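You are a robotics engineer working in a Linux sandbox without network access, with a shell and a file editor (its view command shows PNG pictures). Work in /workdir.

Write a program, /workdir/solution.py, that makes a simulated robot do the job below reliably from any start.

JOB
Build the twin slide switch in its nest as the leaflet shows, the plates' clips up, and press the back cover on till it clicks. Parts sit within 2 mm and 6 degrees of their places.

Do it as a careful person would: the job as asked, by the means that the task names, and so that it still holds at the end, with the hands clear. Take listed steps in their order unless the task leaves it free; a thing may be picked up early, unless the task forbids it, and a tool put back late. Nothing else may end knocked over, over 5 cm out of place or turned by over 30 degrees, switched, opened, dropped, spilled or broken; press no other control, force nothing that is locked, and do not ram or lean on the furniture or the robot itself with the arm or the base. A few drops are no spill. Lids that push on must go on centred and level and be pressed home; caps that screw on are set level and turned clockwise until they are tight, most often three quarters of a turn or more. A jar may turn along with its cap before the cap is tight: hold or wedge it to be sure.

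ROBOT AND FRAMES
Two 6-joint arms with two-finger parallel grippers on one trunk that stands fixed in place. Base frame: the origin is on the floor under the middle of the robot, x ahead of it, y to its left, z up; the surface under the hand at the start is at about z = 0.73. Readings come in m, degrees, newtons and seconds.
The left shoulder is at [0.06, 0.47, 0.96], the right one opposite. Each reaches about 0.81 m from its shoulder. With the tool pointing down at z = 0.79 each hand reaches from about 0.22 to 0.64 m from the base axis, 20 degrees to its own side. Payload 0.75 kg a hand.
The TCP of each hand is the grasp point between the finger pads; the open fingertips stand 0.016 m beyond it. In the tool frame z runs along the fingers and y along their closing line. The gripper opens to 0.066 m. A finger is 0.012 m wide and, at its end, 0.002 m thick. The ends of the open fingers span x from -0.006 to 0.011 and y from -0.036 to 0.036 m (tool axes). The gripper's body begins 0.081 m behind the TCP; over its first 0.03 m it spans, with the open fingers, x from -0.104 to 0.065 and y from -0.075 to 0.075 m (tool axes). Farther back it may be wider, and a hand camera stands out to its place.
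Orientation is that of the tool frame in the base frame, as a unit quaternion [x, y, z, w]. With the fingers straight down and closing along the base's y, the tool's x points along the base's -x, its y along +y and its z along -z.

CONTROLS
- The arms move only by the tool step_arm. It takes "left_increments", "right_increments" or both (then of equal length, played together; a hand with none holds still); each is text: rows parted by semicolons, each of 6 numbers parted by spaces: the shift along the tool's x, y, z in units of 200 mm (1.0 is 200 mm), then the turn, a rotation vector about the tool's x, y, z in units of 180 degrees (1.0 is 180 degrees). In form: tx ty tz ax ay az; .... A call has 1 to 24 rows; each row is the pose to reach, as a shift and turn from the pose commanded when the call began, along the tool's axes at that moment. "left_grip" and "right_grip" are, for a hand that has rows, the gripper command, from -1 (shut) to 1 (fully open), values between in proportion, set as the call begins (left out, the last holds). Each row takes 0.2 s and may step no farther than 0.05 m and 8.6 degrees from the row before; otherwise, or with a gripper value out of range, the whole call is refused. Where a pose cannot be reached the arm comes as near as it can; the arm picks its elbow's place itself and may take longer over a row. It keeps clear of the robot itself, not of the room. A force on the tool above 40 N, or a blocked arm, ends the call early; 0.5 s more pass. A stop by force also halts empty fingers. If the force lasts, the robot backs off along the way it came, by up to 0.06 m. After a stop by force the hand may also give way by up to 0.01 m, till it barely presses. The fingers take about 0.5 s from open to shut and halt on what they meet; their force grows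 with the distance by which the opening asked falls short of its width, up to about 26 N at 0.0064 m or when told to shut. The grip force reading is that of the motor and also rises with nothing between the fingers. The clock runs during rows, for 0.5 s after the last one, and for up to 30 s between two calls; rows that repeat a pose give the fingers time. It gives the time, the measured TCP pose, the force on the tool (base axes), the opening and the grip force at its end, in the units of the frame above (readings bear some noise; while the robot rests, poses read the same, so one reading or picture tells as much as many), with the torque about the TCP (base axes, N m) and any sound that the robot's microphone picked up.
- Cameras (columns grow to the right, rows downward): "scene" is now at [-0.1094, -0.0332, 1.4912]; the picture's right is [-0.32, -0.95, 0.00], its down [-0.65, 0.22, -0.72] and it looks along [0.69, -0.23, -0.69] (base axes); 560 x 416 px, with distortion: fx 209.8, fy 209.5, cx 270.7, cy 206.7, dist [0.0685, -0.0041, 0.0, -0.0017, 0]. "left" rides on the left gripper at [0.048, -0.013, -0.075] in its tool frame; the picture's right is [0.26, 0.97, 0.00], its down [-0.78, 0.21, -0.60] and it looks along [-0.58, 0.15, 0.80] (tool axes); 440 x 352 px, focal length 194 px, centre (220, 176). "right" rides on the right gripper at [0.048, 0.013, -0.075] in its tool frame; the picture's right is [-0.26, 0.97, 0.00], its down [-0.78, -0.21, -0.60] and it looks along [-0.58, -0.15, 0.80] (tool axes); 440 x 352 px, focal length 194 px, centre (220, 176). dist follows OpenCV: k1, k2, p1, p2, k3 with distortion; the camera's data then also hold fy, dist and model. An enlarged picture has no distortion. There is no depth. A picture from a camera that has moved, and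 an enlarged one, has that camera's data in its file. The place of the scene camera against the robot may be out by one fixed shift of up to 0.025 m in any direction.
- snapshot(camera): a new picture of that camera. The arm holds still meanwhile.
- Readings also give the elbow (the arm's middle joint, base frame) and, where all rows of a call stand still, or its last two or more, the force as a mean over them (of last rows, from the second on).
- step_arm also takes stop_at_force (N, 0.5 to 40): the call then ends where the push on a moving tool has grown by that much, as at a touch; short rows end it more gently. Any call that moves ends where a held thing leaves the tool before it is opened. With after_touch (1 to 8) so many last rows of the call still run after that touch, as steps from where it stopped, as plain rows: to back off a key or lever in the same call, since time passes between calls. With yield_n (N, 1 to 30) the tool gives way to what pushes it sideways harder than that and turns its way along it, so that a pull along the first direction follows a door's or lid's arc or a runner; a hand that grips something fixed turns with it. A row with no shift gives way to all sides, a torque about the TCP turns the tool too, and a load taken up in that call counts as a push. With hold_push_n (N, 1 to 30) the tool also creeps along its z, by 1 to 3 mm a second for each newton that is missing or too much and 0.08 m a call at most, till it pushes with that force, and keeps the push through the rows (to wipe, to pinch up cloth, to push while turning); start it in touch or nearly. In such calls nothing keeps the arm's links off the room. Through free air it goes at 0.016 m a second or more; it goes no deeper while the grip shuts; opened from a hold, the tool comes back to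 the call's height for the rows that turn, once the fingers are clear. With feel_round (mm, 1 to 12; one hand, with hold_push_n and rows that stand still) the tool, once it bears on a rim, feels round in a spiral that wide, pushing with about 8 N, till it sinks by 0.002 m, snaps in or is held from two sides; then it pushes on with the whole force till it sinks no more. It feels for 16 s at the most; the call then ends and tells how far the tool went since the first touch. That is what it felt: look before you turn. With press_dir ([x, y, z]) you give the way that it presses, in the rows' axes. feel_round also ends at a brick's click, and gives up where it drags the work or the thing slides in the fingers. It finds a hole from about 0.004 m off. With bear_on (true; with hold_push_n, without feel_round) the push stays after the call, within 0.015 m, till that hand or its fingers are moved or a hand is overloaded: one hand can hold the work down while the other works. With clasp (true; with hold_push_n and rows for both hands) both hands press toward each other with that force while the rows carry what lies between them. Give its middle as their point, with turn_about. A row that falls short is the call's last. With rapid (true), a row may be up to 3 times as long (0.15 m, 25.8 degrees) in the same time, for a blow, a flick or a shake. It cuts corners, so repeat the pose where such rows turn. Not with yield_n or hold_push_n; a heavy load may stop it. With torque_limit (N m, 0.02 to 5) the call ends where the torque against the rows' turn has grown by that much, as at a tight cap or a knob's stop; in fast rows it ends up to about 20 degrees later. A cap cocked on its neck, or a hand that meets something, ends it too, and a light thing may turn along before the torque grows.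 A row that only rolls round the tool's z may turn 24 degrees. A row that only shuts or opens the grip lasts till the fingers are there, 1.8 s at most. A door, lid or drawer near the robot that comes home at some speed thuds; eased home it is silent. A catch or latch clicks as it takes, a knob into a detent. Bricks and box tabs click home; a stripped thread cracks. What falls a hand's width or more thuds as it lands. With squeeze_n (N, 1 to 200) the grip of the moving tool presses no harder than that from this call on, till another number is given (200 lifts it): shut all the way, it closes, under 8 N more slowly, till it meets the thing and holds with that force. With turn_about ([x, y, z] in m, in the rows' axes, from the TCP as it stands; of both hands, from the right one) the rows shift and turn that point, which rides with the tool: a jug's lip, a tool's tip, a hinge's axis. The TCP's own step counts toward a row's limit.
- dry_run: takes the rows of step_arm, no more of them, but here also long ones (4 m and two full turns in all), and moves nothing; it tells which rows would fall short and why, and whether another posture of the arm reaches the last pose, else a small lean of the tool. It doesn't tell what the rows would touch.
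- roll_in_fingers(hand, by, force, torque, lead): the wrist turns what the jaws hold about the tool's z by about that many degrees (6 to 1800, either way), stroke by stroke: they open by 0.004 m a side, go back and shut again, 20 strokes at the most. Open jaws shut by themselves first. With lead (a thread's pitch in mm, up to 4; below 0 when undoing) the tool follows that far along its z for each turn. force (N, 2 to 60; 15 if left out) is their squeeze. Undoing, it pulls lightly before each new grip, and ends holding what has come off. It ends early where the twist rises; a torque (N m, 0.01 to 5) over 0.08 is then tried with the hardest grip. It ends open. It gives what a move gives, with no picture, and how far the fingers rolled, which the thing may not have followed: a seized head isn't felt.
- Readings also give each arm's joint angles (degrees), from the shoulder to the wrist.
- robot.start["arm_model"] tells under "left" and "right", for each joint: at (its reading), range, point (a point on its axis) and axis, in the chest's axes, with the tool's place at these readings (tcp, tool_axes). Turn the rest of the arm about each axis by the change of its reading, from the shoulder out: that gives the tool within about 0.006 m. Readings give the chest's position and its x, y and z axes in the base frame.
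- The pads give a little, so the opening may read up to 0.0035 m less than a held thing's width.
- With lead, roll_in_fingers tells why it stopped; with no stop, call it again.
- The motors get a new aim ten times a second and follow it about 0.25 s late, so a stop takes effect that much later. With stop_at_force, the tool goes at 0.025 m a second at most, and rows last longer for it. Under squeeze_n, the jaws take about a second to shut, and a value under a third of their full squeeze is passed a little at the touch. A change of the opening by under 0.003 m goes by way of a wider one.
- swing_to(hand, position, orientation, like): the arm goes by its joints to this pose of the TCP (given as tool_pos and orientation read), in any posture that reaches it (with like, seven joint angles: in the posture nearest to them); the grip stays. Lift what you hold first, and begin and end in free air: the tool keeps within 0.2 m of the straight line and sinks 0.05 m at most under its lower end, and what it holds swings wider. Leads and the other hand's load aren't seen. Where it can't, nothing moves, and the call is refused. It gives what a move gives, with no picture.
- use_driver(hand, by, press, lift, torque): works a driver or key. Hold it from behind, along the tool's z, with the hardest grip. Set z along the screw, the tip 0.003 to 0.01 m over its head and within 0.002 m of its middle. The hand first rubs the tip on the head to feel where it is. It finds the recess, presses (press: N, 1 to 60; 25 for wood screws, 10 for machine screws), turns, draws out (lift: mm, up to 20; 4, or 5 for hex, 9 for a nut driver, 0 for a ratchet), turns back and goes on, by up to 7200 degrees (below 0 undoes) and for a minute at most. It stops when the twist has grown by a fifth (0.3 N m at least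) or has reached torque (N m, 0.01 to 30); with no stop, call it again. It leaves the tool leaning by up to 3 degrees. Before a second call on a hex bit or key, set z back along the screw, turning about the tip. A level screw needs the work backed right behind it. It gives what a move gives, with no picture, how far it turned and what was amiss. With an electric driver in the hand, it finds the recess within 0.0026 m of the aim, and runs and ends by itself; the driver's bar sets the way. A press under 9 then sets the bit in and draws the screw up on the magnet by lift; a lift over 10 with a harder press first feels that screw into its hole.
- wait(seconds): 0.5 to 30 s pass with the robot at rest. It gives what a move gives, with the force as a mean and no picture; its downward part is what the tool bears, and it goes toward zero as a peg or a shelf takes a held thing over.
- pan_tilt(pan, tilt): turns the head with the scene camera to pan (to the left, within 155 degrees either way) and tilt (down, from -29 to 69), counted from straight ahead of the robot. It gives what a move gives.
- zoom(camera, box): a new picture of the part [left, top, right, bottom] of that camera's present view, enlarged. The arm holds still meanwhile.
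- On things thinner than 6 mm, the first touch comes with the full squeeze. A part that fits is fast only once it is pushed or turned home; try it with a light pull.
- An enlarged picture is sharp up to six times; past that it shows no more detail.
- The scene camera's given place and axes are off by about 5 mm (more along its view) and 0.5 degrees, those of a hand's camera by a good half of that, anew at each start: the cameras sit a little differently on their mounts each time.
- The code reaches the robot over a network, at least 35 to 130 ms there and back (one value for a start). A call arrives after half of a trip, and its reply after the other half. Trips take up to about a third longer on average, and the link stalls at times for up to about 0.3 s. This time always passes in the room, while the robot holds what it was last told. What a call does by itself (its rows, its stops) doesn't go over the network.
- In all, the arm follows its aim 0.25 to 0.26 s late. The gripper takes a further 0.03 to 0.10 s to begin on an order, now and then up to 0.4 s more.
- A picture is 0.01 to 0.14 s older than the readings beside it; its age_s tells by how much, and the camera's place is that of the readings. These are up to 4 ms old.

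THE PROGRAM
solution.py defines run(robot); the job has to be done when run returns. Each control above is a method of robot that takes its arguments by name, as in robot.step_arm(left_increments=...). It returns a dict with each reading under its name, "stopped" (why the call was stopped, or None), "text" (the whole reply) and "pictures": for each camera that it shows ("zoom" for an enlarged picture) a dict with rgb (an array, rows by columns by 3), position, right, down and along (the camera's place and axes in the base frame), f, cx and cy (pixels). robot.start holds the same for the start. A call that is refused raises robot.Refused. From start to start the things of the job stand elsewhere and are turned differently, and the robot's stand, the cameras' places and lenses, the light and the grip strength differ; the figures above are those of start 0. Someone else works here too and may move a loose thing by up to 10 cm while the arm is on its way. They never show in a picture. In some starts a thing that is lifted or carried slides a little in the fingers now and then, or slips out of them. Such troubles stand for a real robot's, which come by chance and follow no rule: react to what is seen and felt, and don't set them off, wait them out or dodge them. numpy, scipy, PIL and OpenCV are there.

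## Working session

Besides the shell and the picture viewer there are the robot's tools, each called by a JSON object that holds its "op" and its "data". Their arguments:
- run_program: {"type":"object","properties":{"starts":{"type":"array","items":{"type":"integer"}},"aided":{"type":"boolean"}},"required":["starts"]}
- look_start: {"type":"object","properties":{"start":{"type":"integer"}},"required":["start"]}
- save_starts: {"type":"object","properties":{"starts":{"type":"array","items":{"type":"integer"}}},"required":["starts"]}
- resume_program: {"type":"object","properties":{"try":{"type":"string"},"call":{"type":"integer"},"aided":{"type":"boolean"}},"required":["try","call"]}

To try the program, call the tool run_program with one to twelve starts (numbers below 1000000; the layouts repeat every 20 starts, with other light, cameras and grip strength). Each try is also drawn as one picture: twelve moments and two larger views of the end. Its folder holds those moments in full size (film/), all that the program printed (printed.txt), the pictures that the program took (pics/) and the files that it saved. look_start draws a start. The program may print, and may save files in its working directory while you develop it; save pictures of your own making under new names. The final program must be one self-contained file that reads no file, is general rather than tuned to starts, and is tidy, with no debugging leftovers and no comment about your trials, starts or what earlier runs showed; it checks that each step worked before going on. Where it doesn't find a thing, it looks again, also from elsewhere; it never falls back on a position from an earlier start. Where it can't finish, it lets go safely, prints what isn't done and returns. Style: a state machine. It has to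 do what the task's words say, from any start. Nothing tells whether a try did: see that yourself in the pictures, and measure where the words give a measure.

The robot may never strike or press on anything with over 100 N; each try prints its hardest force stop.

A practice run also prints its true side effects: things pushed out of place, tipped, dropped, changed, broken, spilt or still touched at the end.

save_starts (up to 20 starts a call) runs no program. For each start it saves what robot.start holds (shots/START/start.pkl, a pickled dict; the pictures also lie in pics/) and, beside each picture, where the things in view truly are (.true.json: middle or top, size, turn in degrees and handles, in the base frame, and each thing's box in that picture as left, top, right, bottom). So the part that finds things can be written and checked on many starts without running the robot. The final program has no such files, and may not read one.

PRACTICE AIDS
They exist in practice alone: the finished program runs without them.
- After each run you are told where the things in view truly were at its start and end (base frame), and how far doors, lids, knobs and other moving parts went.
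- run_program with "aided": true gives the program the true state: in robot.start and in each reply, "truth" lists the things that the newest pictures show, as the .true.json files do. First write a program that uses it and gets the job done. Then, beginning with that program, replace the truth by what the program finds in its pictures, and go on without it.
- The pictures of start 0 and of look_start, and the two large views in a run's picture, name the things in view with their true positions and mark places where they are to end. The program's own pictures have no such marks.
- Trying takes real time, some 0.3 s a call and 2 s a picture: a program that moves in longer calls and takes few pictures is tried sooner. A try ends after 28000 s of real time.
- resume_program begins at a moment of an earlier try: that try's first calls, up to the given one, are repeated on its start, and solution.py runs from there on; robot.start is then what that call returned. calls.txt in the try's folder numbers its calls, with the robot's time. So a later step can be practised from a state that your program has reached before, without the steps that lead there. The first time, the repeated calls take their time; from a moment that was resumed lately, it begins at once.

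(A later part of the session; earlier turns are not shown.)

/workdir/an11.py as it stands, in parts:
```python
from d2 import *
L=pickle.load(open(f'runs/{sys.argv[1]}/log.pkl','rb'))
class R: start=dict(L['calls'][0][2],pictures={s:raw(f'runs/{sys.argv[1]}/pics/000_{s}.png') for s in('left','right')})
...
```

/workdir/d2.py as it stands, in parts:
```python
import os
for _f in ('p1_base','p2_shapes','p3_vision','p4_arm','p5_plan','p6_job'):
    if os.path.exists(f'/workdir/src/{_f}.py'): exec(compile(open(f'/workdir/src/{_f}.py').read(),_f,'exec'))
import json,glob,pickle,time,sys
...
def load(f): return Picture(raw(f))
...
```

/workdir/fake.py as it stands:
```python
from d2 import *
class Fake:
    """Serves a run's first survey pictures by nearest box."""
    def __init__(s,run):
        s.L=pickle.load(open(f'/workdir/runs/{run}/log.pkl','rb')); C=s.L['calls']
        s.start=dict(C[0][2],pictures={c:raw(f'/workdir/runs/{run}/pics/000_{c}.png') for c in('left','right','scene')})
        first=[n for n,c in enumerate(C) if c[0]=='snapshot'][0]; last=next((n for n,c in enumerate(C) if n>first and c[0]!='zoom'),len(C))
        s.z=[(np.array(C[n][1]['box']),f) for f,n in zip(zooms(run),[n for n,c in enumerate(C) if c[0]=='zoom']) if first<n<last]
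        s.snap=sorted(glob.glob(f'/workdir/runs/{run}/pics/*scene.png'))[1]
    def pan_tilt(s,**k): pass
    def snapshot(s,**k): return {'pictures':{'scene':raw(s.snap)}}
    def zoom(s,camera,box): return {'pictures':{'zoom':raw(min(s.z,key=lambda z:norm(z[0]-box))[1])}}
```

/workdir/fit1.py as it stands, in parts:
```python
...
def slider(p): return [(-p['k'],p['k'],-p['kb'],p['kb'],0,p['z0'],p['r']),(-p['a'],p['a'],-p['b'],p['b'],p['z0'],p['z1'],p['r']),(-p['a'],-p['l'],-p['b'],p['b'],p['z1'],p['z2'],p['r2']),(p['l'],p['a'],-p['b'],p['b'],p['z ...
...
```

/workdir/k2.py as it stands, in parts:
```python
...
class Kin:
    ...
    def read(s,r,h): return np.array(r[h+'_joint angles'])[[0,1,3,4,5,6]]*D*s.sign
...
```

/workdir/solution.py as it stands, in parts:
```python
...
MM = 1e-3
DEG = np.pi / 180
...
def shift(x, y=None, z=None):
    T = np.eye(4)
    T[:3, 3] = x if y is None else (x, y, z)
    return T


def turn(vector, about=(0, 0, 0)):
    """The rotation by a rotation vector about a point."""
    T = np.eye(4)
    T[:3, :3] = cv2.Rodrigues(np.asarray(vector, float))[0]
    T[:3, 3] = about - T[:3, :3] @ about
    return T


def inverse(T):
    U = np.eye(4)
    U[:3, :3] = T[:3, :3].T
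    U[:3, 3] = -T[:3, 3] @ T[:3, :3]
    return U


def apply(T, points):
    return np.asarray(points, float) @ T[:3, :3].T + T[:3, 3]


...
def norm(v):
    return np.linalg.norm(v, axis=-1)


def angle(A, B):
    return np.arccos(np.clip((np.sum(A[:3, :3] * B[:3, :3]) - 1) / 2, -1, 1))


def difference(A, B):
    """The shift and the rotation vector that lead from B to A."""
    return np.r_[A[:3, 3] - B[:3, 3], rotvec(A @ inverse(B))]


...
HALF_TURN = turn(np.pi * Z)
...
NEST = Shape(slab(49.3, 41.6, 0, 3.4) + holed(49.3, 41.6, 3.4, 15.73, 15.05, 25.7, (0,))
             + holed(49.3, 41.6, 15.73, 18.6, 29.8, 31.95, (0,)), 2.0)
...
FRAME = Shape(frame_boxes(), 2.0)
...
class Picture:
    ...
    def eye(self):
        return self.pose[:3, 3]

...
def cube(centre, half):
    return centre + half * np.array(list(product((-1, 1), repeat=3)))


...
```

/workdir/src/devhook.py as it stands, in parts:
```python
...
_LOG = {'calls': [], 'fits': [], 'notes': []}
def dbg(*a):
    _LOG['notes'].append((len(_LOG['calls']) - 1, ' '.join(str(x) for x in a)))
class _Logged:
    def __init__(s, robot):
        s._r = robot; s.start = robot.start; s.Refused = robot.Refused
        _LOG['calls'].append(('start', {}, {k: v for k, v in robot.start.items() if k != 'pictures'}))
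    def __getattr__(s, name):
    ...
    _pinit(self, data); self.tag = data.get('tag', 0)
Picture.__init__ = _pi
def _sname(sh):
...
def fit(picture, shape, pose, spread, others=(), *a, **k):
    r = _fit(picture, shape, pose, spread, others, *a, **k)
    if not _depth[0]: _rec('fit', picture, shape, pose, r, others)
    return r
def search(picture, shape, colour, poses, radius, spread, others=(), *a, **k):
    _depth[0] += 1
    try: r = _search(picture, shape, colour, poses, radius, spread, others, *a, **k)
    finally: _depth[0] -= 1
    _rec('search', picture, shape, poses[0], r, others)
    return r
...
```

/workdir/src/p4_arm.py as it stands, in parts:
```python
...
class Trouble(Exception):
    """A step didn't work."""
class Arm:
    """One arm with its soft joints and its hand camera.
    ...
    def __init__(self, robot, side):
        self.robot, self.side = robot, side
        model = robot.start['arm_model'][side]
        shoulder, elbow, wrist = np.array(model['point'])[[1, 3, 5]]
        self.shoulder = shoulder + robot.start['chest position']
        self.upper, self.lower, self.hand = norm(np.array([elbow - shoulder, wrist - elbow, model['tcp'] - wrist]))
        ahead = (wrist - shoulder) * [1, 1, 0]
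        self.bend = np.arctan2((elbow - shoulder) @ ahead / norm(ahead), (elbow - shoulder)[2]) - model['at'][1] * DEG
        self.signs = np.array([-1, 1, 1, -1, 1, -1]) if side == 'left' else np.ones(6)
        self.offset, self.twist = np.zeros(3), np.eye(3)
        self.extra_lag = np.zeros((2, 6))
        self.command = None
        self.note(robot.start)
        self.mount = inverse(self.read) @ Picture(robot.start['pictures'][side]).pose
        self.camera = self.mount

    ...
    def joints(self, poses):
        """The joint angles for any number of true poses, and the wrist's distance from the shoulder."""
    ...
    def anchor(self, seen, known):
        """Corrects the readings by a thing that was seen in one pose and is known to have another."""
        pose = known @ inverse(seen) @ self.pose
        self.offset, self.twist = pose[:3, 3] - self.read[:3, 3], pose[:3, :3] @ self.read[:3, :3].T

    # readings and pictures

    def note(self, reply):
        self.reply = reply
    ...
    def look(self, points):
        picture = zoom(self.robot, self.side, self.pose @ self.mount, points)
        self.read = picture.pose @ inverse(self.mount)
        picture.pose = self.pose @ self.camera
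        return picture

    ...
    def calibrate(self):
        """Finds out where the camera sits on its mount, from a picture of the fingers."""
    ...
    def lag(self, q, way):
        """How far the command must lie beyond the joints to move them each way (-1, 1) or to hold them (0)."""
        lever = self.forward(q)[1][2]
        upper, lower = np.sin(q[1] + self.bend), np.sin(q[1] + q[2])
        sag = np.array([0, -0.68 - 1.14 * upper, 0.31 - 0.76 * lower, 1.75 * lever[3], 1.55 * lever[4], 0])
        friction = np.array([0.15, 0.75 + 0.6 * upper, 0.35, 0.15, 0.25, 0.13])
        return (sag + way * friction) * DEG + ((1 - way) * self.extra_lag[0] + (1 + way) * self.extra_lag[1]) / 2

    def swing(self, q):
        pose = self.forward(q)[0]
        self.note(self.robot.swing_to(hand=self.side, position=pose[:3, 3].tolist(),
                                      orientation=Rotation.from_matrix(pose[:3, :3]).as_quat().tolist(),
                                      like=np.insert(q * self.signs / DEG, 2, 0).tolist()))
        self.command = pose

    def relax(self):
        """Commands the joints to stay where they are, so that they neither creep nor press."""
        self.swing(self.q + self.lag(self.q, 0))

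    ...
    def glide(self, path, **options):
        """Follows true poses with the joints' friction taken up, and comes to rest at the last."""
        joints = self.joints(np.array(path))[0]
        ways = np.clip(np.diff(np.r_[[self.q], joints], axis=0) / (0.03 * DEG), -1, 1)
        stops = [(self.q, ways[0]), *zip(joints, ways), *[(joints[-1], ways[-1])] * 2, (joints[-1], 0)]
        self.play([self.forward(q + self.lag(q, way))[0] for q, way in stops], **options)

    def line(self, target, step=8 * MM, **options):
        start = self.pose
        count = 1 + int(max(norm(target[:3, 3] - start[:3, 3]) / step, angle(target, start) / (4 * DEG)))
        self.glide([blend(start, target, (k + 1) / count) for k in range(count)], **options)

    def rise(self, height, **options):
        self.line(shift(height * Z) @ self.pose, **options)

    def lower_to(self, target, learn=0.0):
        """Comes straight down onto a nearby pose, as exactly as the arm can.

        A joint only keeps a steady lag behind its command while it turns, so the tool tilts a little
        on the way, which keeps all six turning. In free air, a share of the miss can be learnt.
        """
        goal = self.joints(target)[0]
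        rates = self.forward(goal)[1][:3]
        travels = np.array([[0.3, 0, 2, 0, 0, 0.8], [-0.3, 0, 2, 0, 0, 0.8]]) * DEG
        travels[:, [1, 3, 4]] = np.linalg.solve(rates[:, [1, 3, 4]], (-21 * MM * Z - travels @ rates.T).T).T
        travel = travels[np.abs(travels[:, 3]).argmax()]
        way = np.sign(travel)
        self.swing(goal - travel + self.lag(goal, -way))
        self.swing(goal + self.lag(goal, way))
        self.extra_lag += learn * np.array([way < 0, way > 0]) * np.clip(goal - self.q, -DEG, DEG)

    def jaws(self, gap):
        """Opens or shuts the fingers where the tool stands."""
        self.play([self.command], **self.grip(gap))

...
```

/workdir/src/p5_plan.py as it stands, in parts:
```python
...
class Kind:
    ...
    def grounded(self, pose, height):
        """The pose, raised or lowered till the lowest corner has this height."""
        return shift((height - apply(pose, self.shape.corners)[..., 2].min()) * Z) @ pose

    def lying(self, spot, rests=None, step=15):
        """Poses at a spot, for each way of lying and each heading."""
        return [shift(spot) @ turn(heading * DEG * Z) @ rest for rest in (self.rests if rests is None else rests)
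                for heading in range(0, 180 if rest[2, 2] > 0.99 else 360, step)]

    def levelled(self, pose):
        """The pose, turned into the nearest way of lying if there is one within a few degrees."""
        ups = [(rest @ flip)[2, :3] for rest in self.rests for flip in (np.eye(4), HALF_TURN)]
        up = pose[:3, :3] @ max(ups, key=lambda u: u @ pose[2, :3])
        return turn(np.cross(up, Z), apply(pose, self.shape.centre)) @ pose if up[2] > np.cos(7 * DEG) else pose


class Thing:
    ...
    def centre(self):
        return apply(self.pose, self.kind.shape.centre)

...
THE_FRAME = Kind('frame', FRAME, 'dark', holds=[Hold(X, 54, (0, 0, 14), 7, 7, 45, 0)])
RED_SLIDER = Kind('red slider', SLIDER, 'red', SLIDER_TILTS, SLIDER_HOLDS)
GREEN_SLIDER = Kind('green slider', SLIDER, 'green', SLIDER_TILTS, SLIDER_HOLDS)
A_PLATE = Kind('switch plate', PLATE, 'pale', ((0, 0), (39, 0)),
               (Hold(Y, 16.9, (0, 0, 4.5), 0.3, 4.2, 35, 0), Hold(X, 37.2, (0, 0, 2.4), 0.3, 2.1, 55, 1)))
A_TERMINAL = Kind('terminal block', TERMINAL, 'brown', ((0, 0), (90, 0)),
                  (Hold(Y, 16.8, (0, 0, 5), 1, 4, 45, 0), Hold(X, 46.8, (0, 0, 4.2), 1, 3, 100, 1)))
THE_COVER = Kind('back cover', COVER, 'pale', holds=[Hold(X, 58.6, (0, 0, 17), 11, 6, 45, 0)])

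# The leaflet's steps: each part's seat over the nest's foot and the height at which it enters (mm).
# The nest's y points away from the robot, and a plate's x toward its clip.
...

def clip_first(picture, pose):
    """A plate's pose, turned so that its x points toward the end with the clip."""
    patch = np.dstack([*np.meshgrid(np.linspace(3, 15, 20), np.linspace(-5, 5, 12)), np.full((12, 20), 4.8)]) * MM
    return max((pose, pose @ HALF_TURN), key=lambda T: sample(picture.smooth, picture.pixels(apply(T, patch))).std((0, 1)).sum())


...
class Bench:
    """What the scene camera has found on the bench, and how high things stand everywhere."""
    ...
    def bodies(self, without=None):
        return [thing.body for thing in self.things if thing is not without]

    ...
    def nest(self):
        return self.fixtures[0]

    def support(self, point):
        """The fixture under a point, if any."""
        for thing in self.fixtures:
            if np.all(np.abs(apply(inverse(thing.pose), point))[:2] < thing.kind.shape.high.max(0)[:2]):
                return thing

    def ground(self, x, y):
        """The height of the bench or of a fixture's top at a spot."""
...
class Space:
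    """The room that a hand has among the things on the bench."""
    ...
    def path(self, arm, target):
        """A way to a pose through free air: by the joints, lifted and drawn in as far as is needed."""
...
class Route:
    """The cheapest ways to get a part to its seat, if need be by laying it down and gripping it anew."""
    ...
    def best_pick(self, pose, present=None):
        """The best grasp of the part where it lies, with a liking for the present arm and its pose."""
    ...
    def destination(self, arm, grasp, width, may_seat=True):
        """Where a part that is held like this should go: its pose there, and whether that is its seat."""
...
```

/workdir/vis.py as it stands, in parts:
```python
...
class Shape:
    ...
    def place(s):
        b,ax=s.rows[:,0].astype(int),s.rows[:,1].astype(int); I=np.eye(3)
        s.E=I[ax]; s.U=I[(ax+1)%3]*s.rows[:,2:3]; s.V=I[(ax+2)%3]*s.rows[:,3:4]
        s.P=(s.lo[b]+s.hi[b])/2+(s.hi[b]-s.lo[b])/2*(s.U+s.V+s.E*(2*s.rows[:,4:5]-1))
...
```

```bash
cd /workdir
python3 - <<'E'
s=open('src/p4_arm.py').read()
s=s.replace("""        self.command = None
        self.note""","""        self.command, self.way, self.anchored = None, np.zeros(6), False
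        self.note""")
s=s.replace("""pose[:3, :3] @ self.read[:3, :3].T

    # readings""","""pose[:3, :3] @ self.read[:3, :3].T
        self.anchored = True
        dbg('  anchor', self.side, 'moved', difference(known, seen) / ([MM] * 3 + [DEG] * 3), 'offset', self.offset / MM, Rotation.from_matrix(self.twist).as_rotvec() / DEG)  #DBG

    # readings""")
a=s.index("        way = np.sign(travel)\n"); b=s.index("    def jaws")
s=s[:a]+'''        way = self.way = np.sign(travel)
        self.swing(goal - travel + self.lag(goal, -way))
        self.swing(goal + self.lag(goal, way))
        self.extra_lag += learn * np.array([way < 0, way > 0]) * np.clip(goal - self.q, -DEG, DEG)
        dbg('  lower_to miss', difference(self.pose, target) / ([MM] * 3 + [DEG] * 3), 'q', self.q / DEG)  #DBG

    def sink_to(self, target):
        """Carries a descent on; tells how far above the target the tool stays."""
        goal = self.joints(target)[0]
        self.way = np.where(np.abs(goal - self.q) > 0.2 * DEG, np.sign(goal - self.q), self.way)
        self.swing(goal + self.lag(goal, self.way))
        dbg('  sink_to miss', difference(self.pose, target) / ([MM] * 3 + [DEG] * 3))  #DBG
        return self.pose[2, 3] - target[2, 3]

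'''+s[b:]
open('src/p4_arm.py','w').write(s)
s=open('src/p5_plan.py').read()
a=s.index("# The leaflet's steps"); b=s.index('def clip_first')
s=s[:a]+'''# The leaflet's steps: each part's seat over the nest's foot, and the heights at which it enters and
# is let go (mm). The nest's y points away from the robot, and a plate's x toward its clip.
Step = namedtuple('Step', 'kind across height entry release')
STEPS = (Step(THE_FRAME, 0, 16, 19, 16),
         Step(RED_SLIDER, 18, 5.65, 22.7, 11), Step(GREEN_SLIDER, -18, 5.65, 22.7, 11),
         Step(A_PLATE, 18, 27, 36.7, 27), Step(A_PLATE, -18, 27, 36.7, 27),
         Step(A_TERMINAL, 18, 31.8, 36.7, 31.8), Step(A_TERMINAL, -18, 31.8, 36.7, 31.8),
         Step(THE_COVER, 0, 19.7, 36.7, 24))


'''+s[b:]
s=s.replace("if up[2] > np.cos(7 * DEG) else pose","if up[2] > np.cos(9 * DEG) else pose")
open('src/p5_plan.py','w').write(s)
E
cat > src/p6_job.py <<'E'


# ---------------------------------------------------------------- the job

def above(pose, height):
    return shift(height * Z) @ pose


class Job:
    """The state machine. Each state is a method that returns the next state, or None at the end."""
    HOVER = 55 * MM
    PATIENCE = 45
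    GOOD = 0.45

    def __init__(self, robot):
        self.robot, self.bench = robot, Bench(robot)
        self.arms = [Arm(robot, side) for side in ('left', 'right')]
        self.steps, self.effort = list(STEPS), 0
        self.arm = self.part = self.route = self.pick = self.grasp = self.goal = None

    def run(self, state):
        while state:
            self.effort += 1
            enter(self, state)  #DBG
            try:
                state = state() if self.effort <= self.PATIENCE else self.give_up()
            except (Trouble, self.robot.Refused) as trouble:
                print(trouble)
                dbg('TROUBLE', trouble)  #DBG
                state = self.recover

    # states: finding and taking a part

    def prepare(self):
        for arm in self.arms:
            arm.relax()
            if not arm.calibrate():
                self.park(arm)
                arm.calibrate()
        return self.survey

    def survey(self):
        for arm in self.arms:
            self.park(arm)
        for pan in (0, 15, -15):
            self.bench.survey([step.kind for step in self.steps], pan)
            dbg('  found', *[(t.kind.name[:5], np.round(t.centre / MM)) for t in self.bench.things])  #DBG
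            if self.bench.fixtures and any(thing.kind is self.steps[0].kind for thing in self.bench.loose):
                return self.choose
        return self.give_up

    def choose(self):
        """Decides on the next part: one that lies astray in the nest, else the one that the leaflet asks for."""
        bench, step = self.bench, self.steps[0]
        strays = [thing for thing in bench.loose if bench.support(thing.centre) is bench.nest and thing.kind is not step.kind]
        parts = strays or [thing for thing in bench.loose if thing.kind is step.kind]
        if not parts:
            return self.survey
        routes = [Route(bench, self.arms, part, [] if strays else self.seats(step.release)) for part in parts]
        picks = [route.best_pick(part.pose) for route, part in zip(routes, parts)]
        self.pick, self.route, self.part = min(zip(picks, routes, parts), key=lambda option: option[0].cost)
        dbg('  part', self.part.kind.name, 'pick', show_pick(self.pick))  #DBG
        if np.isinf(self.pick.cost):
            raise Trouble(f'no hand can get at the {self.part.kind.name}')
        return self.approach

    def approach(self):
        """Takes a hand over the part and finds the part with that hand's camera."""
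        arm = self.arm = self.pick.arm
        for other in self.arms:
            if other is not arm:
                self.park(other)
        arm.glide(Space(self.bench).path(arm, above(self.pick.pose, self.HOVER)), **arm.grip(Arm.OPEN))
        if not self.locate():
            return self.survey
        self.pick = self.route.best_pick(self.part.pose, arm)
        dbg('  pick', show_pick(self.pick))  #DBG
        if np.isinf(self.pick.cost):
            return self.choose
        return self.grip if self.pick.arm is arm and angle(self.pick.pose, arm.pose) < 25 * DEG else self.approach

    def grip(self):
        """Comes close, measures the part once more and shuts the fingers on it."""
        arm, part, pick = self.arm, self.part, self.pick
        arm.line(above(pick.pose, 20 * MM), **arm.grip(pick.opening))
        picture = arm.look(cube(part.centre, 0.7 * part.kind.shape.radius + 6 * MM))
        found = search(picture, part.kind.shape, part.kind.colour, [part.pose], 8 * MM, (5, 5, 4, 2, 2, 4), self.around(part))
        dbg('  low look q', found.quality)  #DBG
        if found.quality < self.GOOD:
            arm.rise(self.HOVER - 20 * MM)
            return self.approach
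        arm.anchor(found.pose, part.pose)
        arm.lower_to(pick.pose)
        self.grasp = inverse(part.pose) @ arm.pose
        arm.jaws(0)
        dbg('  gap', arm.gap / MM, 'of', pick.width / MM)  #DBG
        if not self.holds():
            raise Trouble(f'the fingers missed the {part.kind.name}')
        return self.lift

    def lift(self):
        arm, part = self.arm, self.part
        arm.rise(self.HOVER)
        self.measure_grasp(arm.look(apply(arm.pose @ inverse(self.grasp), part.kind.shape.corners * 1.3)), 4)
        self.goal, to_seat = self.route.destination(arm, self.grasp, self.pick.width)
        self.bench.loose.remove(part)
        arm.glide(Space(self.bench).path(arm, above(self.goal @ self.grasp, 50 * MM)))
        return self.align if to_seat else self.set_down

    def set_down(self):
        """Stands the part on the bench, to be taken again in another way."""
        arm, target = self.arm, self.goal @ self.grasp
        arm.line(above(target, 28 * MM))
        arm.lower_to(above(target, 8 * MM))
        for height in np.arange(4, -20, -4) * MM:
            if arm.sink_to(above(target, height)) > 2.5 * MM:
                break
        self.let_go(12 * MM)
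        self.part.pose = self.goal
        self.bench.loose.append(self.part)
        return self.choose

    # states: seating a part

    def align(self):
        """Brings the part to just over its seat, with the nest and the part in one picture."""
        arm, step = self.arm, self.steps[0]
        self.sight_nest(30 * MM)
        arm.line(self.seat(step.entry + 22) @ self.grasp)
        arm.lower_to(self.seat(step.entry + 4) @ self.grasp, learn=0.6)
        self.sight_nest(6 * MM)
        return self.insert

    def insert(self):
        arm, step = self.arm, self.steps[0]
        target = self.seat(step.entry - 3.5) @ self.grasp
        arm.lower_to(target)
        if arm.pose[2, 3] - target[2, 3] > 2 * MM:
            arm.rise(20 * MM)
            return self.align
        arm.sink_to(self.seat(step.release - 2) @ self.grasp)
        self.let_go(5 * MM)
        return self.inspect

    def inspect(self):
        """Checks by a picture that the part sits in its place."""
        step, part = self.steps[0], self.part
        picture = self.sight_nest(10 * MM)
        seat = self.seat(step.height)
        found = fit(picture, part.kind.shape, seat, (3, 3, 3, 5, 5, 5), self.around(part), 3)
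        found = fit(picture, part.kind.shape, found.pose, (3, 3, 3, 5, 5, 5), self.around(part), 1.2, seat)
        dbg('  SEATED', part.kind.name, 'q %.2f' % found.quality, difference(inverse(seat) @ found.pose, np.eye(4)) / ([MM] * 3 + [DEG] * 3))  #DBG
        part.pose = part.kind.grounded(part.kind.levelled(found.pose), seat[2, 3])
        self.bench.seated.append(part)
        self.steps.pop(0)
        self.effort = 0
        return self.choose if self.steps else self.finish

    def finish(self):
        for arm in self.arms:
            self.park(arm)

    # states: mishaps

    def recover(self):
        if self.arm:
            self.let_go(12 * MM)
        return self.survey

    def give_up(self):
        print('Not done:', ', '.join(step.kind.name for step in self.steps))

    # helpers

    def park(self, arm):
        target = shift(0.22, np.sign(arm.shoulder[1]) * 0.55, 1.0) @ turn(np.pi * Y)
        if norm(arm.pose[:3, 3] - target[:3, 3]) > 0.08:
            arm.glide(Space(self.bench).path(arm, target))

    def holds(self):
        return -4.5 * MM < self.arm.gap - self.pick.width < 2.5 * MM

    def let_go(self, room):
        arm = self.arm
        arm.relax()
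        arm.jaws(self.pick.width + room)
        self.grasp = None
        arm.rise(45 * MM)

    def around(self, thing):
        """Whatever may hide a thing from the hand's camera."""
        held = [] if self.grasp is None or thing is self.part else [(self.part.kind.shape, self.arm.pose @ inverse(self.grasp))]
        return [self.arm.fingers()] + held + self.bench.bodies(thing)

    def seats(self, height):
        """The poses in which the step's part is right, at some height (mm). A plate follows its slider."""
        step, seated = self.steps[0], self.bench.seated
        base = above(seated[0].pose, -STEPS[0].height * MM) if seated else self.bench.nest.pose
        along = apply(inverse(base), seated[-2].centre)[0] if step.kind is A_PLATE else 0
        seat = base @ shift(along, step.across * MM, height * MM)
        return [seat] if step.kind is A_PLATE else [seat, seat @ HALF_TURN]

    def seat(self, height):
        return min(self.seats(height), key=lambda pose: angle(pose, self.goal))

    def anchor_on(self, picture, fixture, radius):
        """Finds a fixture in the hand's picture and corrects the arm and the picture by it."""
        arm, kind = self.arm, fixture.kind
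        poses = [above(fixture.pose, share * radius) @ turn(heading * DEG * Z) for share in (0, -0.3, 0.3) for heading in (0, -4, 4)]
        found = search(picture, kind.shape, kind.colour, poses, radius, (20, 20, 15, 6, 6, 6), self.around(fixture))
        dbg('  fixture', kind.name, 'q %.2f seen %.2f' % found[1:])  #DBG
        if found.quality > 0.3:
            arm.anchor(found.pose, fixture.pose)
            picture.pose = arm.pose @ arm.camera
        return found.quality > 0.3

    def locate(self):
        """Finds the part in the hand's picture, and makes the arm and the map agree on it."""
        arm, part, bench, kind = self.arm, self.part, self.bench, self.part.kind
        radius = 22 * MM if arm.anchored else 40 * MM
        fixture = bench.support(part.centre)
        points = cube(part.centre, 0.7 * (radius + kind.shape.radius))
        picture = arm.look(np.r_[points, cube(fixture.centre, 50 * MM)] if fixture else points)
        anchored = fixture is not None and self.anchor_on(picture, fixture, radius)
        spot = np.r_[part.centre[:2], bench.ground(*part.centre[:2])]
        poses = [above(part.pose, height * MM) for height in (0, -10, 10)] + kind.lying(spot)
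        found = search(picture, kind.shape, kind.colour, poses, radius, (20, 20, 12, 8, 8, 10), self.around(part))
        dbg('  located q %.2f seen %.2f' % found[1:], show_pose(found.pose, kind))  #DBG
        if found.quality < self.GOOD:
            return False
        seen = clip_first(picture, found.pose) if kind is A_PLATE else found.pose
        if anchored:
            part.pose = seen
            return True
        known = kind.grounded(kind.levelled(seen), spot[2])
        astray = (part.centre - apply(known, kind.shape.centre)) * [1, 1, 0]
        part.pose = shift(astray) @ known if norm(astray) < 12 * MM or not arm.anchored else known
        arm.anchor(seen, part.pose)
        for other in self.arms:
            if not other.anchored:
                other.offset = arm.offset * [1, 1, 0]
        return True

    def measure_grasp(self, picture, reach):
        """Measures where the part sits in the fingers."""
        arm, kind = self.arm, self.part.kind
        pose, fingers = arm.pose @ inverse(self.grasp), [arm.fingers()]
        for width in (reach, 1.2):
            found = fit(picture, kind.shape, pose, (3, 1.5, 3, 4, 6, 3), fingers, width, arm.pose @ inverse(self.grasp), arm.pose[:3, :3])
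            pose = found.pose
        dbg('  in hand q %.2f' % found.quality, 'moved', difference(inverse(arm.pose) @ pose @ shift(kind.shape.centre), inverse(self.grasp) @ shift(kind.shape.centre)) / ([MM] * 3 + [DEG] * 3), 'y %.2f' % (apply(inverse(arm.pose) @ pose, kind.shape.centre)[1] / MM), 'gap %.1f' % (arm.gap / MM))  #DBG
        if not self.holds():
            raise Trouble(f'the {kind.name} has slipped out of the fingers')
        self.grasp = inverse(pose) @ arm.pose

    def sight_nest(self, radius):
        """Corrects the arm by a picture of the nest, and measures the frame in it and the part in the fingers."""
        arm, bench = self.arm, self.bench
        corners = apply(bench.nest.pose, NEST.corners.reshape(-1, 3))
        picture = arm.look(np.r_[corners + radius / 2, corners - radius / 2, cube(arm.pose[:3, 3], 25 * MM)])
        if self.grasp is not None:
            self.measure_grasp(picture, 2.5)
        if not self.anchor_on(picture, bench.nest, radius):
            raise Trouble('the hand camera cannot make out the nest')
        if bench.seated:
            frame = bench.seated[0]
            found = fit(picture, FRAME, frame.pose, (1, 1, 0.1, 0.1, 0.1, 1.5), self.around(frame), 1.5)
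            dbg('  frame q %.2f' % found.quality, difference(inverse(bench.nest.pose) @ found.pose, np.eye(4)) / ([MM] * 3 + [DEG] * 3))  #DBG
            moved = THE_FRAME.grounded(THE_FRAME.levelled(found.pose), frame.pose[2, 3]) @ inverse(frame.pose)
            for thing in bench.seated:
                thing.pose = moved @ thing.pose
        return picture


def run(robot):
    job = Job(robot)
    job.run(job.prepare)
E
cat > src/devjob.py <<'E'

import io as _io, zlib as _zl, base64 as _b64
_LOG['states'] = []
class _P(_pk.Pickler):
    def persistent_id(s, o):
        if isinstance(o, _Logged): return 'robot'
        if isinstance(o, Picture): return 'None'
        if isinstance(o, (Kind, Shape, Step)): 
            if isinstance(o, Step): return 'STEPS[%d]' % STEPS.index(o)
            return next(k for k, v in globals().items() if v is o and k.isupper())
        if type(o).__module__ == __name__ and not isinstance(o, type):
            return None
        if isinstance(o, type) and o.__name__ in globals() and globals()[o.__name__] is o: return o.__name__
def _freeze(job):
    f = _io.BytesIO(); _P(f).dump(job); return _zl.compress(f.getvalue(), 1)
def _thaw(blob, robot):
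    u = _pk.Unpickler(_io.BytesIO(_zl.decompress(blob))); u.persistent_load = lambda k: eval(k, globals(), {'robot': robot}); return u.load()
def enter(job, state):
    t = [c[2]['time_s'] for c in _LOG['calls'] if 'time_s' in c[2]][-1]
    dbg(state.__name__.upper(), 't=%.0f' % t)
    if not globals().get('REPLAY'):
        _LOG['states'].append((len(_LOG['calls']) - 1, state.__name__, _freeze(job)))
    stop = globals().get('STOP')
    if stop and stop(job, state): raise SystemError('STOP')
def show_pose(T, kind):
    return '%s yaw %.0f tilt %.0f' % (np.round(apply(T, kind.shape.centre) / MM, 1), np.arctan2(T[1, 0], T[0, 0]) / DEG, np.arccos(min(1, T[2, 2])) / DEG)
def show_pick(p):
    return 'cost %.1f %s lean %.0f (on part %.0f) width %.0f open %.0f q %s' % (p.cost, p.arm.side, np.arccos(-p.pose[2, 2]) / DEG, np.arccos(-p.grasp[2, 2]) / DEG, p.width / MM, p.opening / MM, np.round(p.arm.joints(p.pose)[0] / DEG))
if globals().get('RESUME'):
    def _run(robot):
        robot.start = dict(robot.start, pictures={c: dict(v, rgb=np.zeros(v['rgb'])) for c, v in RESUME[2].items()})
        job = _thaw(_b64.b64decode(RESUME[1]), robot)
        job.run(getattr(job, RESUME[0]))
E
cat > build.sh <<'E'
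#!/bin/bash
# ./build.sh final | dev [EXTRA] | test FILE | resume RUN CALL [EXTRA [STATE]]
cd /workdir
case $1 in
 final) cat src/p[1-9]*.py | grep -v '#DBG$' > solution.py;;
 dev) cat src/p[1-9]*.py $2 src/devhook.py src/devjob.py > solution.py;;
 test) cat src/p[1-9]*.py $2 src/devhook.py src/devjob.py > solution.py;;
 resume) python3 - $2 $3 $5 > /tmp/resume.py <<'P'
import pickle,sys,base64,json
from PIL import Image
L=pickle.load(open(f'runs/{sys.argv[1]}/log.pkl','rb'))
n,name,blob=[s for s in L['states'] if s[0]==int(sys.argv[2])][0]
V=L.get('views')
print('\nRESUME =',repr((sys.argv[3] if len(sys.argv)>3 else name,base64.b64encode(blob).decode(),V)))
print('resuming',name,file=sys.stderr)
P
  cat src/p[1-9]*.py $4 /tmp/resume.py src/devhook.py src/devjob.py > solution.py;;
esac
python3 -m py_compile solution.py && wc solution.py
E
python3 - <<'E'
s=open('/workdir/src/devhook.py').read()
s=s.replace("""        _LOG['calls'].append(('start',""","""        _LOG['views'] = RESUME[2] if globals().get('RESUME') else {c: dict({k: np.array(p[k]).tolist() for k in ('f', 'cx', 'cy', 'position', 'right', 'down', 'along')}, rgb=np.shape(p['rgb'])) for c, p in robot.start['pictures'].items()}
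        _LOG['calls'].append(('start',""")
open('/workdir/src/devhook.py','w').write(s)
s=open('/workdir/d2.py').read()
s=s.replace("import os\n","import os\ndef dbg(*a): pass\n",1)
open('/workdir/d2.py','w').write(s)
E
cat > t_route.py <<'E'
from fake import *
exec(open('src/devhook.py').read().replace("Picture.__init__ = _pi","")); exec(open('src/devjob.py').read())
for run in sys.argv[1:]:
    R=Fake(run); J=Job(R); J.bench.survey([s.kind for s in STEPS],0)
    while J.steps:
        t0=time.time(); J.choose(); p=J.pick
        goal,seat=J.route.destination(p.arm,p.grasp,p.width)
        print(J.part.kind.name, show_pose(J.part.pose,J.part.kind), show_pick(p), '->', seat, show_pose(goal,J.part.kind),'lean %.0f'%(np.arccos(-(goal@p.grasp)[2,2])/DEG),'reach %.0f'%(p.arm.joints(goal@p.grasp)[1]/MM),'%.1fs'%(time.time()-t0))
        J.part.pose=goal
        if seat:
            J.goal=goal; J.part.pose=J.seat(J.steps[0].height); J.bench.loose.remove(J.part); J.bench.seated.append(J.part); J.steps.pop(0)
    J.robot=J.bench.robot=None
    for a in J.arms: a.robot=None
    b=_freeze(J); print(len(b)); K=_thaw(b,None); print(K.bench.seated[0].kind is THE_FRAME)
E
export OMP_NUM_THREADS=1 OPENBLAS_NUM_THREADS=1; timeout 400 python3 t_route.py 020_start0 020_start6 020_start13 2>&1 | head -70
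```

```text
Traceback (most recent call last):
  File "/workdir/t_route.py", line 6, in <module>
    t0=time.time(); J.choose(); p=J.pick
                    ~~~~~~~~^^
  File "p6_job", line 62, in choose
NameError: name 'show_pick' is not defined
```

```bash
cd /workdir; sed -i '1s/.*/import d2\nfrom fake import */' t_route.py; sed -i 's/^for run in sys.argv/d2.show_pick=show_pick\nfor run in sys.argv/' t_route.py; export OMP_NUM_THREADS=1 OPENBLAS_NUM_THREADS=1; timeout 400 python3 t_route.py 020_start0 020_start6 020_start13 2>&1 | head -70
```

```text
frame [364.1 184.7 740.3] yaw 2 tilt 0 cost 0.8 left lean 15 (on part 15) width 54 open 66 q [ -37.   30.  114.  -25.   29. -108.] -> True [486.2  29.6 756.3] yaw 90 tilt 0 lean 15 reach 574 0.1s
red slider [538.4 112.3 742.2] yaw 35 tilt 0 cost 1.8 left lean 15 (on part 15) width 17 open 29 q [-42.  63.  44.  16.  70.  98.] -> True [468.2  29.7 753.2] yaw -90 tilt 0 lean 15 reach 560 0.4s
green slider [573.4 254.4 738.4] yaw 59 tilt 90 cost 20.6 left lean 5 (on part 95) width 42 open 54 q [-23.  55.  62.  -1.  59.   9.] -> False [336.   28.  738.4] yaw 150 tilt 90 lean 5 reach 525 0.2s
green slider [336.   28.  738.4] yaw 150 tilt 90 cost 15.4 left lean 45 (on part 45) width 42 open 54 q [-41.  49.  88. -61.  52. 123.] -> False [336.   28.  742.2] yaw 0 tilt 0 lean 45 reach 405 0.2s
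green slider [336.   28.  742.2] yaw 0 tilt 0 cost 2.6 left lean 15 (on part 15) width 17 open 29 q [-53.  56.  59. -12.  75. -49.] -> True [504.2  29.5 753.2] yaw 90 tilt 0 lean 15 reach 587 0.2s
switch plate [515.8 -97.6 743.2] yaw -92 tilt 39 cost 6.9 right lean 29 (on part 10) width 37 open 49 q [  47.   51.   75.  -35.   40. -106.] -> False [336.   28.  732.4] yaw 150 tilt 0 lean 10 reach 535 0.3s
switch plate [336.   28.  732.4] yaw 150 tilt 0 cost 1.0 left lean 10 (on part 10) width 17 open 29 q [-60.  45.  84.   7.  43. 145.] -> True [468.2  29.7 759.4] yaw 90 tilt 0 lean 10 reach 572 0.3s
switch plate [479.9 -87.7 743.2] yaw -90 tilt 39 cost 8.3 right lean 4 (on part 35) width 37 open 49 q [  42.   61.   47.    3.   75. -139.] -> False [336.   28.  732.4] yaw 30 tilt 0 lean 35 reach 518 0.1s
switch plate [336.   28.  732.4] yaw 30 tilt 0 cost 1.9 left lean 20 (on part 20) width 17 open 29 q [-50.  53.  69. -22.  63. -69.] -> True [504.2  29.5 759.4] yaw 90 tilt 0 lean 20 reach 575 0.1s
terminal block [470.8 153.2 739. ] yaw 2 tilt 0 cost 0.4 left lean 10 (on part 10) width 17 open 29 q [-35.  56.  61.  -6.  71. -35.] -> True [468.2  29.7 770.8] yaw 90 tilt 0 lean 10 reach 572 0.4s
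terminal block [ 586.4 -286.4  738.4] yaw 66 tilt 90 cost 20.4 right lean 0 (on part 90) width 47 open 59 q [  20.   56.   60.   -0.   64. -136.] -> False [336.   28.  738.4] yaw 180 tilt 90 lean 0 reach 562 0.2s
terminal block [336.   28.  738.4] yaw 180 tilt 90 cost 15.4 left lean 40 (on part 50) width 47 open 59 q [-48.  41. 105. -84.  26. -62.] -> False [376. 198. 739.] yaw 120 tilt 0 lean 50 reach 403 0.2s
terminal block [376. 198. 739.] yaw 120 tilt 0 cost 1.2 left lean 20 (on part 20) width 17 open 29 q [-44.  46.  83.   6.  70.  13.] -> True [504.2  29.5 770.8] yaw -90 tilt 0 lean 20 reach 575 0.2s
back cover [293.8 -65.9 742.5] yaw 162 tilt 0 cost 1.2 left lean 15 (on part 15) width 59 open 66 q [ -62.   54.   64.  -13.   52. -127.] -> True [486.2  29.6 766.5] yaw -90 tilt 0 lean 15 reach 574 0.1s
1091025
True
green slider [503.5  75.6 745.5] yaw 150 tilt 0 cost 4.5 left lean 10 (on part 10) width 17 open 29 q [-42.  56.  56.   2.  58. -13.] -> False [330.    0.  742.2] yaw 0 tilt 0 lean 10 reach 559 0.3s
frame [ 392.5 -157.   740.3] yaw 5 tilt 0 cost 4.5 right lean 0 (on part 0) width 54 open 66 q [ 44.  39.  93.  -0.  48. -52.] -> False [330.  -78.  740.3] yaw 0 tilt 0 lean 0 reach 479 0.2s
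frame [330.  -78.  740.3] yaw 0 tilt 0 cost 0.5 left lean 15 (on part 15) width 54 open 66 q [ -61.   58.   56.   -9.   53. -147.] -> True [506.7  68.6 756.3] yaw 90 tilt 0 lean 15 reach 559 0.2s
red slider [573.8 189.4 742.2] yaw 102 tilt 0 cost 0.7 left lean 10 (on part 10) width 17 open 29 q [-26.  58.  54.  -9.  62.  55.] -> True [488.7  68.6 753.2] yaw 90 tilt 0 lean 10 reach 565 0.3s
green slider [330.    0.  742.2] yaw 0 tilt 0 cost 1.8 left lean 15 (on part 15) width 17 open 29 q [-66.  48.  75.  17.  52. 104.] -> True [524.7  68.6 753.2] yaw -90 tilt 0 lean 15 reach 578 0.3s
switch plate [542.3 -50.4 738.4] yaw -94 tilt 0 cost 7.4 right lean 25 (on part 25) width 17 open 29 q [ 34.  64.  46.  24.  56. 117.] -> False [330.    0.  732.4] yaw 150 tilt 0 lean 25 reach 551 0.3s
switch plate [330.    0.  732.4] yaw 150 tilt 0 cost 0.7 left lean 5 (on part 5) width 17 open 29 q [-61.  51.  70.   3.  55. -33.] -> True [488.7  68.6 759.4] yaw 90 tilt 0 lean 5 reach 577 0.3s
switch plate [497.8 -53.  743.2] yaw -82 tilt 39 cost 14.1 right lean 6 (on part 45) width 37 open 49 q [45. 65. 38. -4. 71. 37.] -> False [330.    0.  732.4] yaw 30 tilt 0 lean 45 reach 489 0.1s
switch plate [330.    0.  732.4] yaw 30 tilt 0 cost 1.6 left lean 15 (on part 15) width 17 open 29 q [-54.  55.  63. -17.  64. -76.] -> True [524.7  68.6 759.4] yaw 90 tilt 0 lean 15 reach 578 0.1s
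terminal block [377.3  68.4 739. ] yaw 138 tilt 0 cost 0.2 left lean 10 (on part 10) width 17 open 29 q [-51.  56.  60.  -2.  73.  -9.] -> True [488.7  68.6 770.8] yaw -90 tilt 0 lean 10 reach 561 0.4s
terminal block [ 378.2 -251.8  739. ] yaw 150 tilt 0 cost 4.9 right lean 0 (on part 0) width 17 open 29 q [  35.   31.  112.   -0.   37. -115.] -> False [330.   0. 739.] yaw 0 tilt 0 lean 0 reach 544 0.2s
terminal block [330.   0. 739.] yaw 0 tilt 0 cost 0.9 left lean 20 (on part 20) width 17 open 29 q [-68.  49.  77.  25.  49.  97.] -> True [524.7  68.6 770.8] yaw -90 tilt 0 lean 20 reach 567 0.2s
back cover [ 518.6 -214.3  742.5] yaw 77 tilt 0 cost 4.8 right lean 0 (on part 0) width 59 open 66 q [  29.   49.   72.   -0.   59. -137.] -> False [330.    0.  742.5] yaw 0 tilt 0 lean 0 reach 545 0.1s
back cover [330.    0.  742.5] yaw 0 tilt 0 cost 0.8 left lean 10 (on part 10) width 59 open 66 q [ -58.   47.   77.   -7.   48. -143.] -> True [506.7  68.6 766.5] yaw 90 tilt 0 lean 10 reach 572 0.1s
1053772
True
frame [514.1 193.5 740.3] yaw 163 tilt 0 cost 0.4 left lean 10 (on part 10) width 54 open 66 q [-27.  50.  72. -12.  57. -94.] -> True [497.9  63.  756.3] yaw -90 tilt 0 lean 10 reach 570 0.1s
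red slider [632.6 135.1 742.2] yaw 97 tilt 0 cost 8.9 left lean 30 (on part 30) width 42 open 54 q [-37.  65.  44.  26.  51. 123.] -> False [358.  -42.  742.2] yaw 90 tilt 0 lean 30 reach 547 0.2s
red slider [358.  -42.  742.2] yaw 90 tilt 0 cost 1.6 left lean 15 (on part 15) width 17 open 29 q [ -57.   53.   64.  -11.   51. -141.] -> True [515.9  63.  753.2] yaw 90 tilt 0 lean 15 reach 575 0.2s
green slider [528.9 125.5 738.4] yaw 176 tilt 90 cost 13.7 left lean 45 (on part 45) width 42 open 54 q [-22.  56.  72. -58.  53. 110.] -> False [380.  200.  742.2] yaw 0 tilt 0 lean 45 reach 347 0.2s
green slider [380.  200.  742.2] yaw 0 tilt 0 cost 0.7 left lean 10 (on part 10) width 17 open 29 q [-37.  37.  97.  -7.  55. 147.] -> True [479.9  63.  753.2] yaw 90 tilt 0 lean 10 reach 562 0.2s
switch plate [533.  -64.5 738.4] yaw -92 tilt 0 cost 7.2 right lean 20 (on part 20) width 37 open 49 q [  46.   61.   51.  -18.   55. -124.] -> False [358.  -42.  732.4] yaw -90 tilt 0 lean 20 reach 482 0.3s
switch plate [358.  -42.  732.4] yaw -90 tilt 0 cost 1.4 left lean 15 (on part 15) width 17 open 29 q [ -57.   55.   64.  -11.   49. -141.] -> True [515.9  63.  759.4] yaw -90 tilt 0 lean 15 reach 574 0.4s
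switch plate [487.1 -67.  743.2] yaw -96 tilt 39 cost 6.6 right lean 29 (on part 10) width 37 open 49 q [ 52.  53.  71. -35.  46. -99.] -> False [358.  -42.  732.4] yaw -90 tilt 0 lean 10 reach 542 0.1s
switch plate [358.  -42.  732.4] yaw -90 tilt 0 cost 0.7 left lean 10 (on part 10) width 17 open 29 q [-58.  59.  54.  -6.  58.  35.] -> True [479.9  63.  759.4] yaw -90 tilt 0 lean 10 reach 562 0.1s
terminal block [391.8  79.9 739. ] yaw 41 tilt 0 cost 0.8 left lean 15 (on part 15) width 17 open 29 q [-43.  50.  75. -18.  59. -74.] -> True [515.9  63.  770.8] yaw 90 tilt 0 lean 15 reach 574 0.3s
terminal block [310.1  36.5 739. ] yaw 86 tilt 0 cost 0.2 left lean 10 (on part 10) width 17 open 29 q [ -57.   42.   90.   -9.   41. -137.] -> True [479.9  63.  770.8] yaw 90 tilt 0 lean 10 reach 558 0.2s
back cover [ 595.8 -178.3  742.5] yaw 141 tilt 0 cost 5.1 right lean 15 (on part 15) width 59 open 66 q [ 26.  57.  57.   8.  52. 151.] -> False [330.    0.  742.5] yaw 180 tilt 0 lean 15 reach 493 0.1s
back cover [330.    0.  742.5] yaw 180 tilt 0 cost 0.7 left lean 10 (on part 10) width 59 open 66 q [ -58.   47.   77.   -7.   48. -143.] -> True [497.9  63.  766.5] yaw -90 tilt 0 lean 10 reach 570 0.1s
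1034963
True
```

```bash
cd /workdir; python3 - <<'E'
s=open('src/p6_job.py').read()
s=s.replace("""        seat = self.seat(step.height)
        found = fit""","""        seat = self.seats(step.height)[0]
        found = fit""")
open('src/p6_job.py','w').write(s)
E
sed -i 's/f.getvalue(), 1)/f.getvalue(), 4)/' src/devjob.py; ./build.sh dev
```

```text
 1316  8683 69253 solution.py
```

{"op": "run_program", "data": {"starts": [10,14], "aided": true}}

```text
start 10: the program ran to its end; ended at 250 s after 208 calls; force stops 0; side effects: none; picture: runs/021_start10/film.png
truly, at the start (base frame, m): slide switch frame middle [0.356, 0.07, 0.74], turned 65.0 degrees; green slider middle [0.395, 0.251, 0.742], turned -99.0 degrees; red slider middle [0.465, 0.116, 0.742], turned -77.0 degrees; staked switch plate middle [0.471, -0.105, 0.746], turned -90.0 degrees; terminal block middle [0.619, -0.131, 0.739], turned 12.0 degrees; staked switch plate middle [0.519, -0.105, 0.746], turned -90.0 degrees; terminal block middle [0.341, -0.098, 0.739], turned -150.0 degrees; back cover middle [0.56, -0.28, 0.742], turned -71.0 degrees; nest insert middle [0.465, -0.395, 0.737], turned -94.0 degrees; guide pillar middle [0.65, -0.34, 0.78], turned -90.0 degrees
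truly, at the end (base frame, m): slide switch frame middle [0.485, 0.021, 0.759], turned 93.0 degrees; green slider middle [0.395, 0.251, 0.742], turned -99.0 degrees; red slider middle [0.465, 0.116, 0.742], turned -77.0 degrees; staked switch plate middle [0.471, -0.105, 0.746], turned -90.0 degrees; terminal block middle [0.619, -0.131, 0.739], turned 12.0 degrees; staked switch plate middle [0.519, -0.105, 0.746], turned -90.0 degrees; terminal block middle [0.341, -0.098, 0.739], turned -150.0 degrees; back cover middle [0.56, -0.28, 0.742], turned -71.0 degrees; die spring middle [0.46, -0.695, 0.752], turned -90.0 degrees; nest insert middle [0.465, -0.395, 0.737], turned -94.0 degrees; die spring middle [0.46, -0.76, 0.752], turned -90.0 degrees
the hand camera cannot make out the nest
no hand can get at the frame
no hand can get at the frame
no hand can get at the frame
no hand can get at the frame
no hand can get at the frame
no hand can get at the frame
no hand can get at the frame
no hand can get at the frame
no hand can get at the frame
no hand can get at the frame
no hand can get at the frame
no hand can get at the frame
Not done: frame, red slider, green slider, switch plate, switch plate, terminal block, terminal block, back cover

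start 14: the program ran to its end; ended at 219 s after 187 calls; force stops 0; side effects: sl frame is still touched; picture: runs/021_start14/film.png
truly, at the start (base frame, m): slide switch frame middle [0.571, 0.126, 0.74], turned 164.0 degrees; green slider middle [0.548, 0.382, 0.742], turned 85.0 degrees; red slider middle [0.354, 0.179, 0.742], turned 119.0 degrees; staked switch plate middle [0.471, -0.105, 0.746], turned -90.0 degrees; terminal block middle [0.585, -0.23, 0.739], turned 151.0 degrees; staked switch plate middle [0.519, -0.105, 0.746], turned -90.0 degrees; terminal block middle [0.402, 0.054, 0.739], turned -35.0 degrees; back cover middle [0.351, -0.231, 0.742], turned -23.0 degrees; nest insert middle [0.465, -0.395, 0.737], turned -94.0 degrees
truly, at the end (base frame, m): slide switch frame middle [0.489, 0.018, 0.762], turned -90.0 degrees; red slider middle [0.354, 0.179, 0.742], turned 119.0 degrees; staked switch plate middle [0.471, -0.105, 0.746], turned -90.0 degrees; terminal block middle [0.585, -0.23, 0.739], turned 151.0 degrees; staked switch plate middle [0.519, -0.105, 0.746], turned -90.0 degrees; terminal block middle [0.402, 0.054, 0.739], turned -35.0 degrees; back cover middle [0.351, -0.231, 0.742], turned -23.0 degrees; leaflet middle [0.766, -0.077, 0.863], turned -95.0 degrees; die spring middle [0.46, -0.695, 0.752], turned -90.0 degrees; nest insert middle [0.465, -0.395, 0.737], turned -94.0 degrees; guide pillar middle [0.65, -0.34, 0.78], turned -90.0 degrees; die spring middle [0.46, -0.76, 0.752], turned -90.0 degrees; guide pillar middle [0.65, -0.38, 0.78], turned -90.0 degrees
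Not done: frame, red slider, green slider, switch plate, switch plate, terminal block, terminal block, back cover
```

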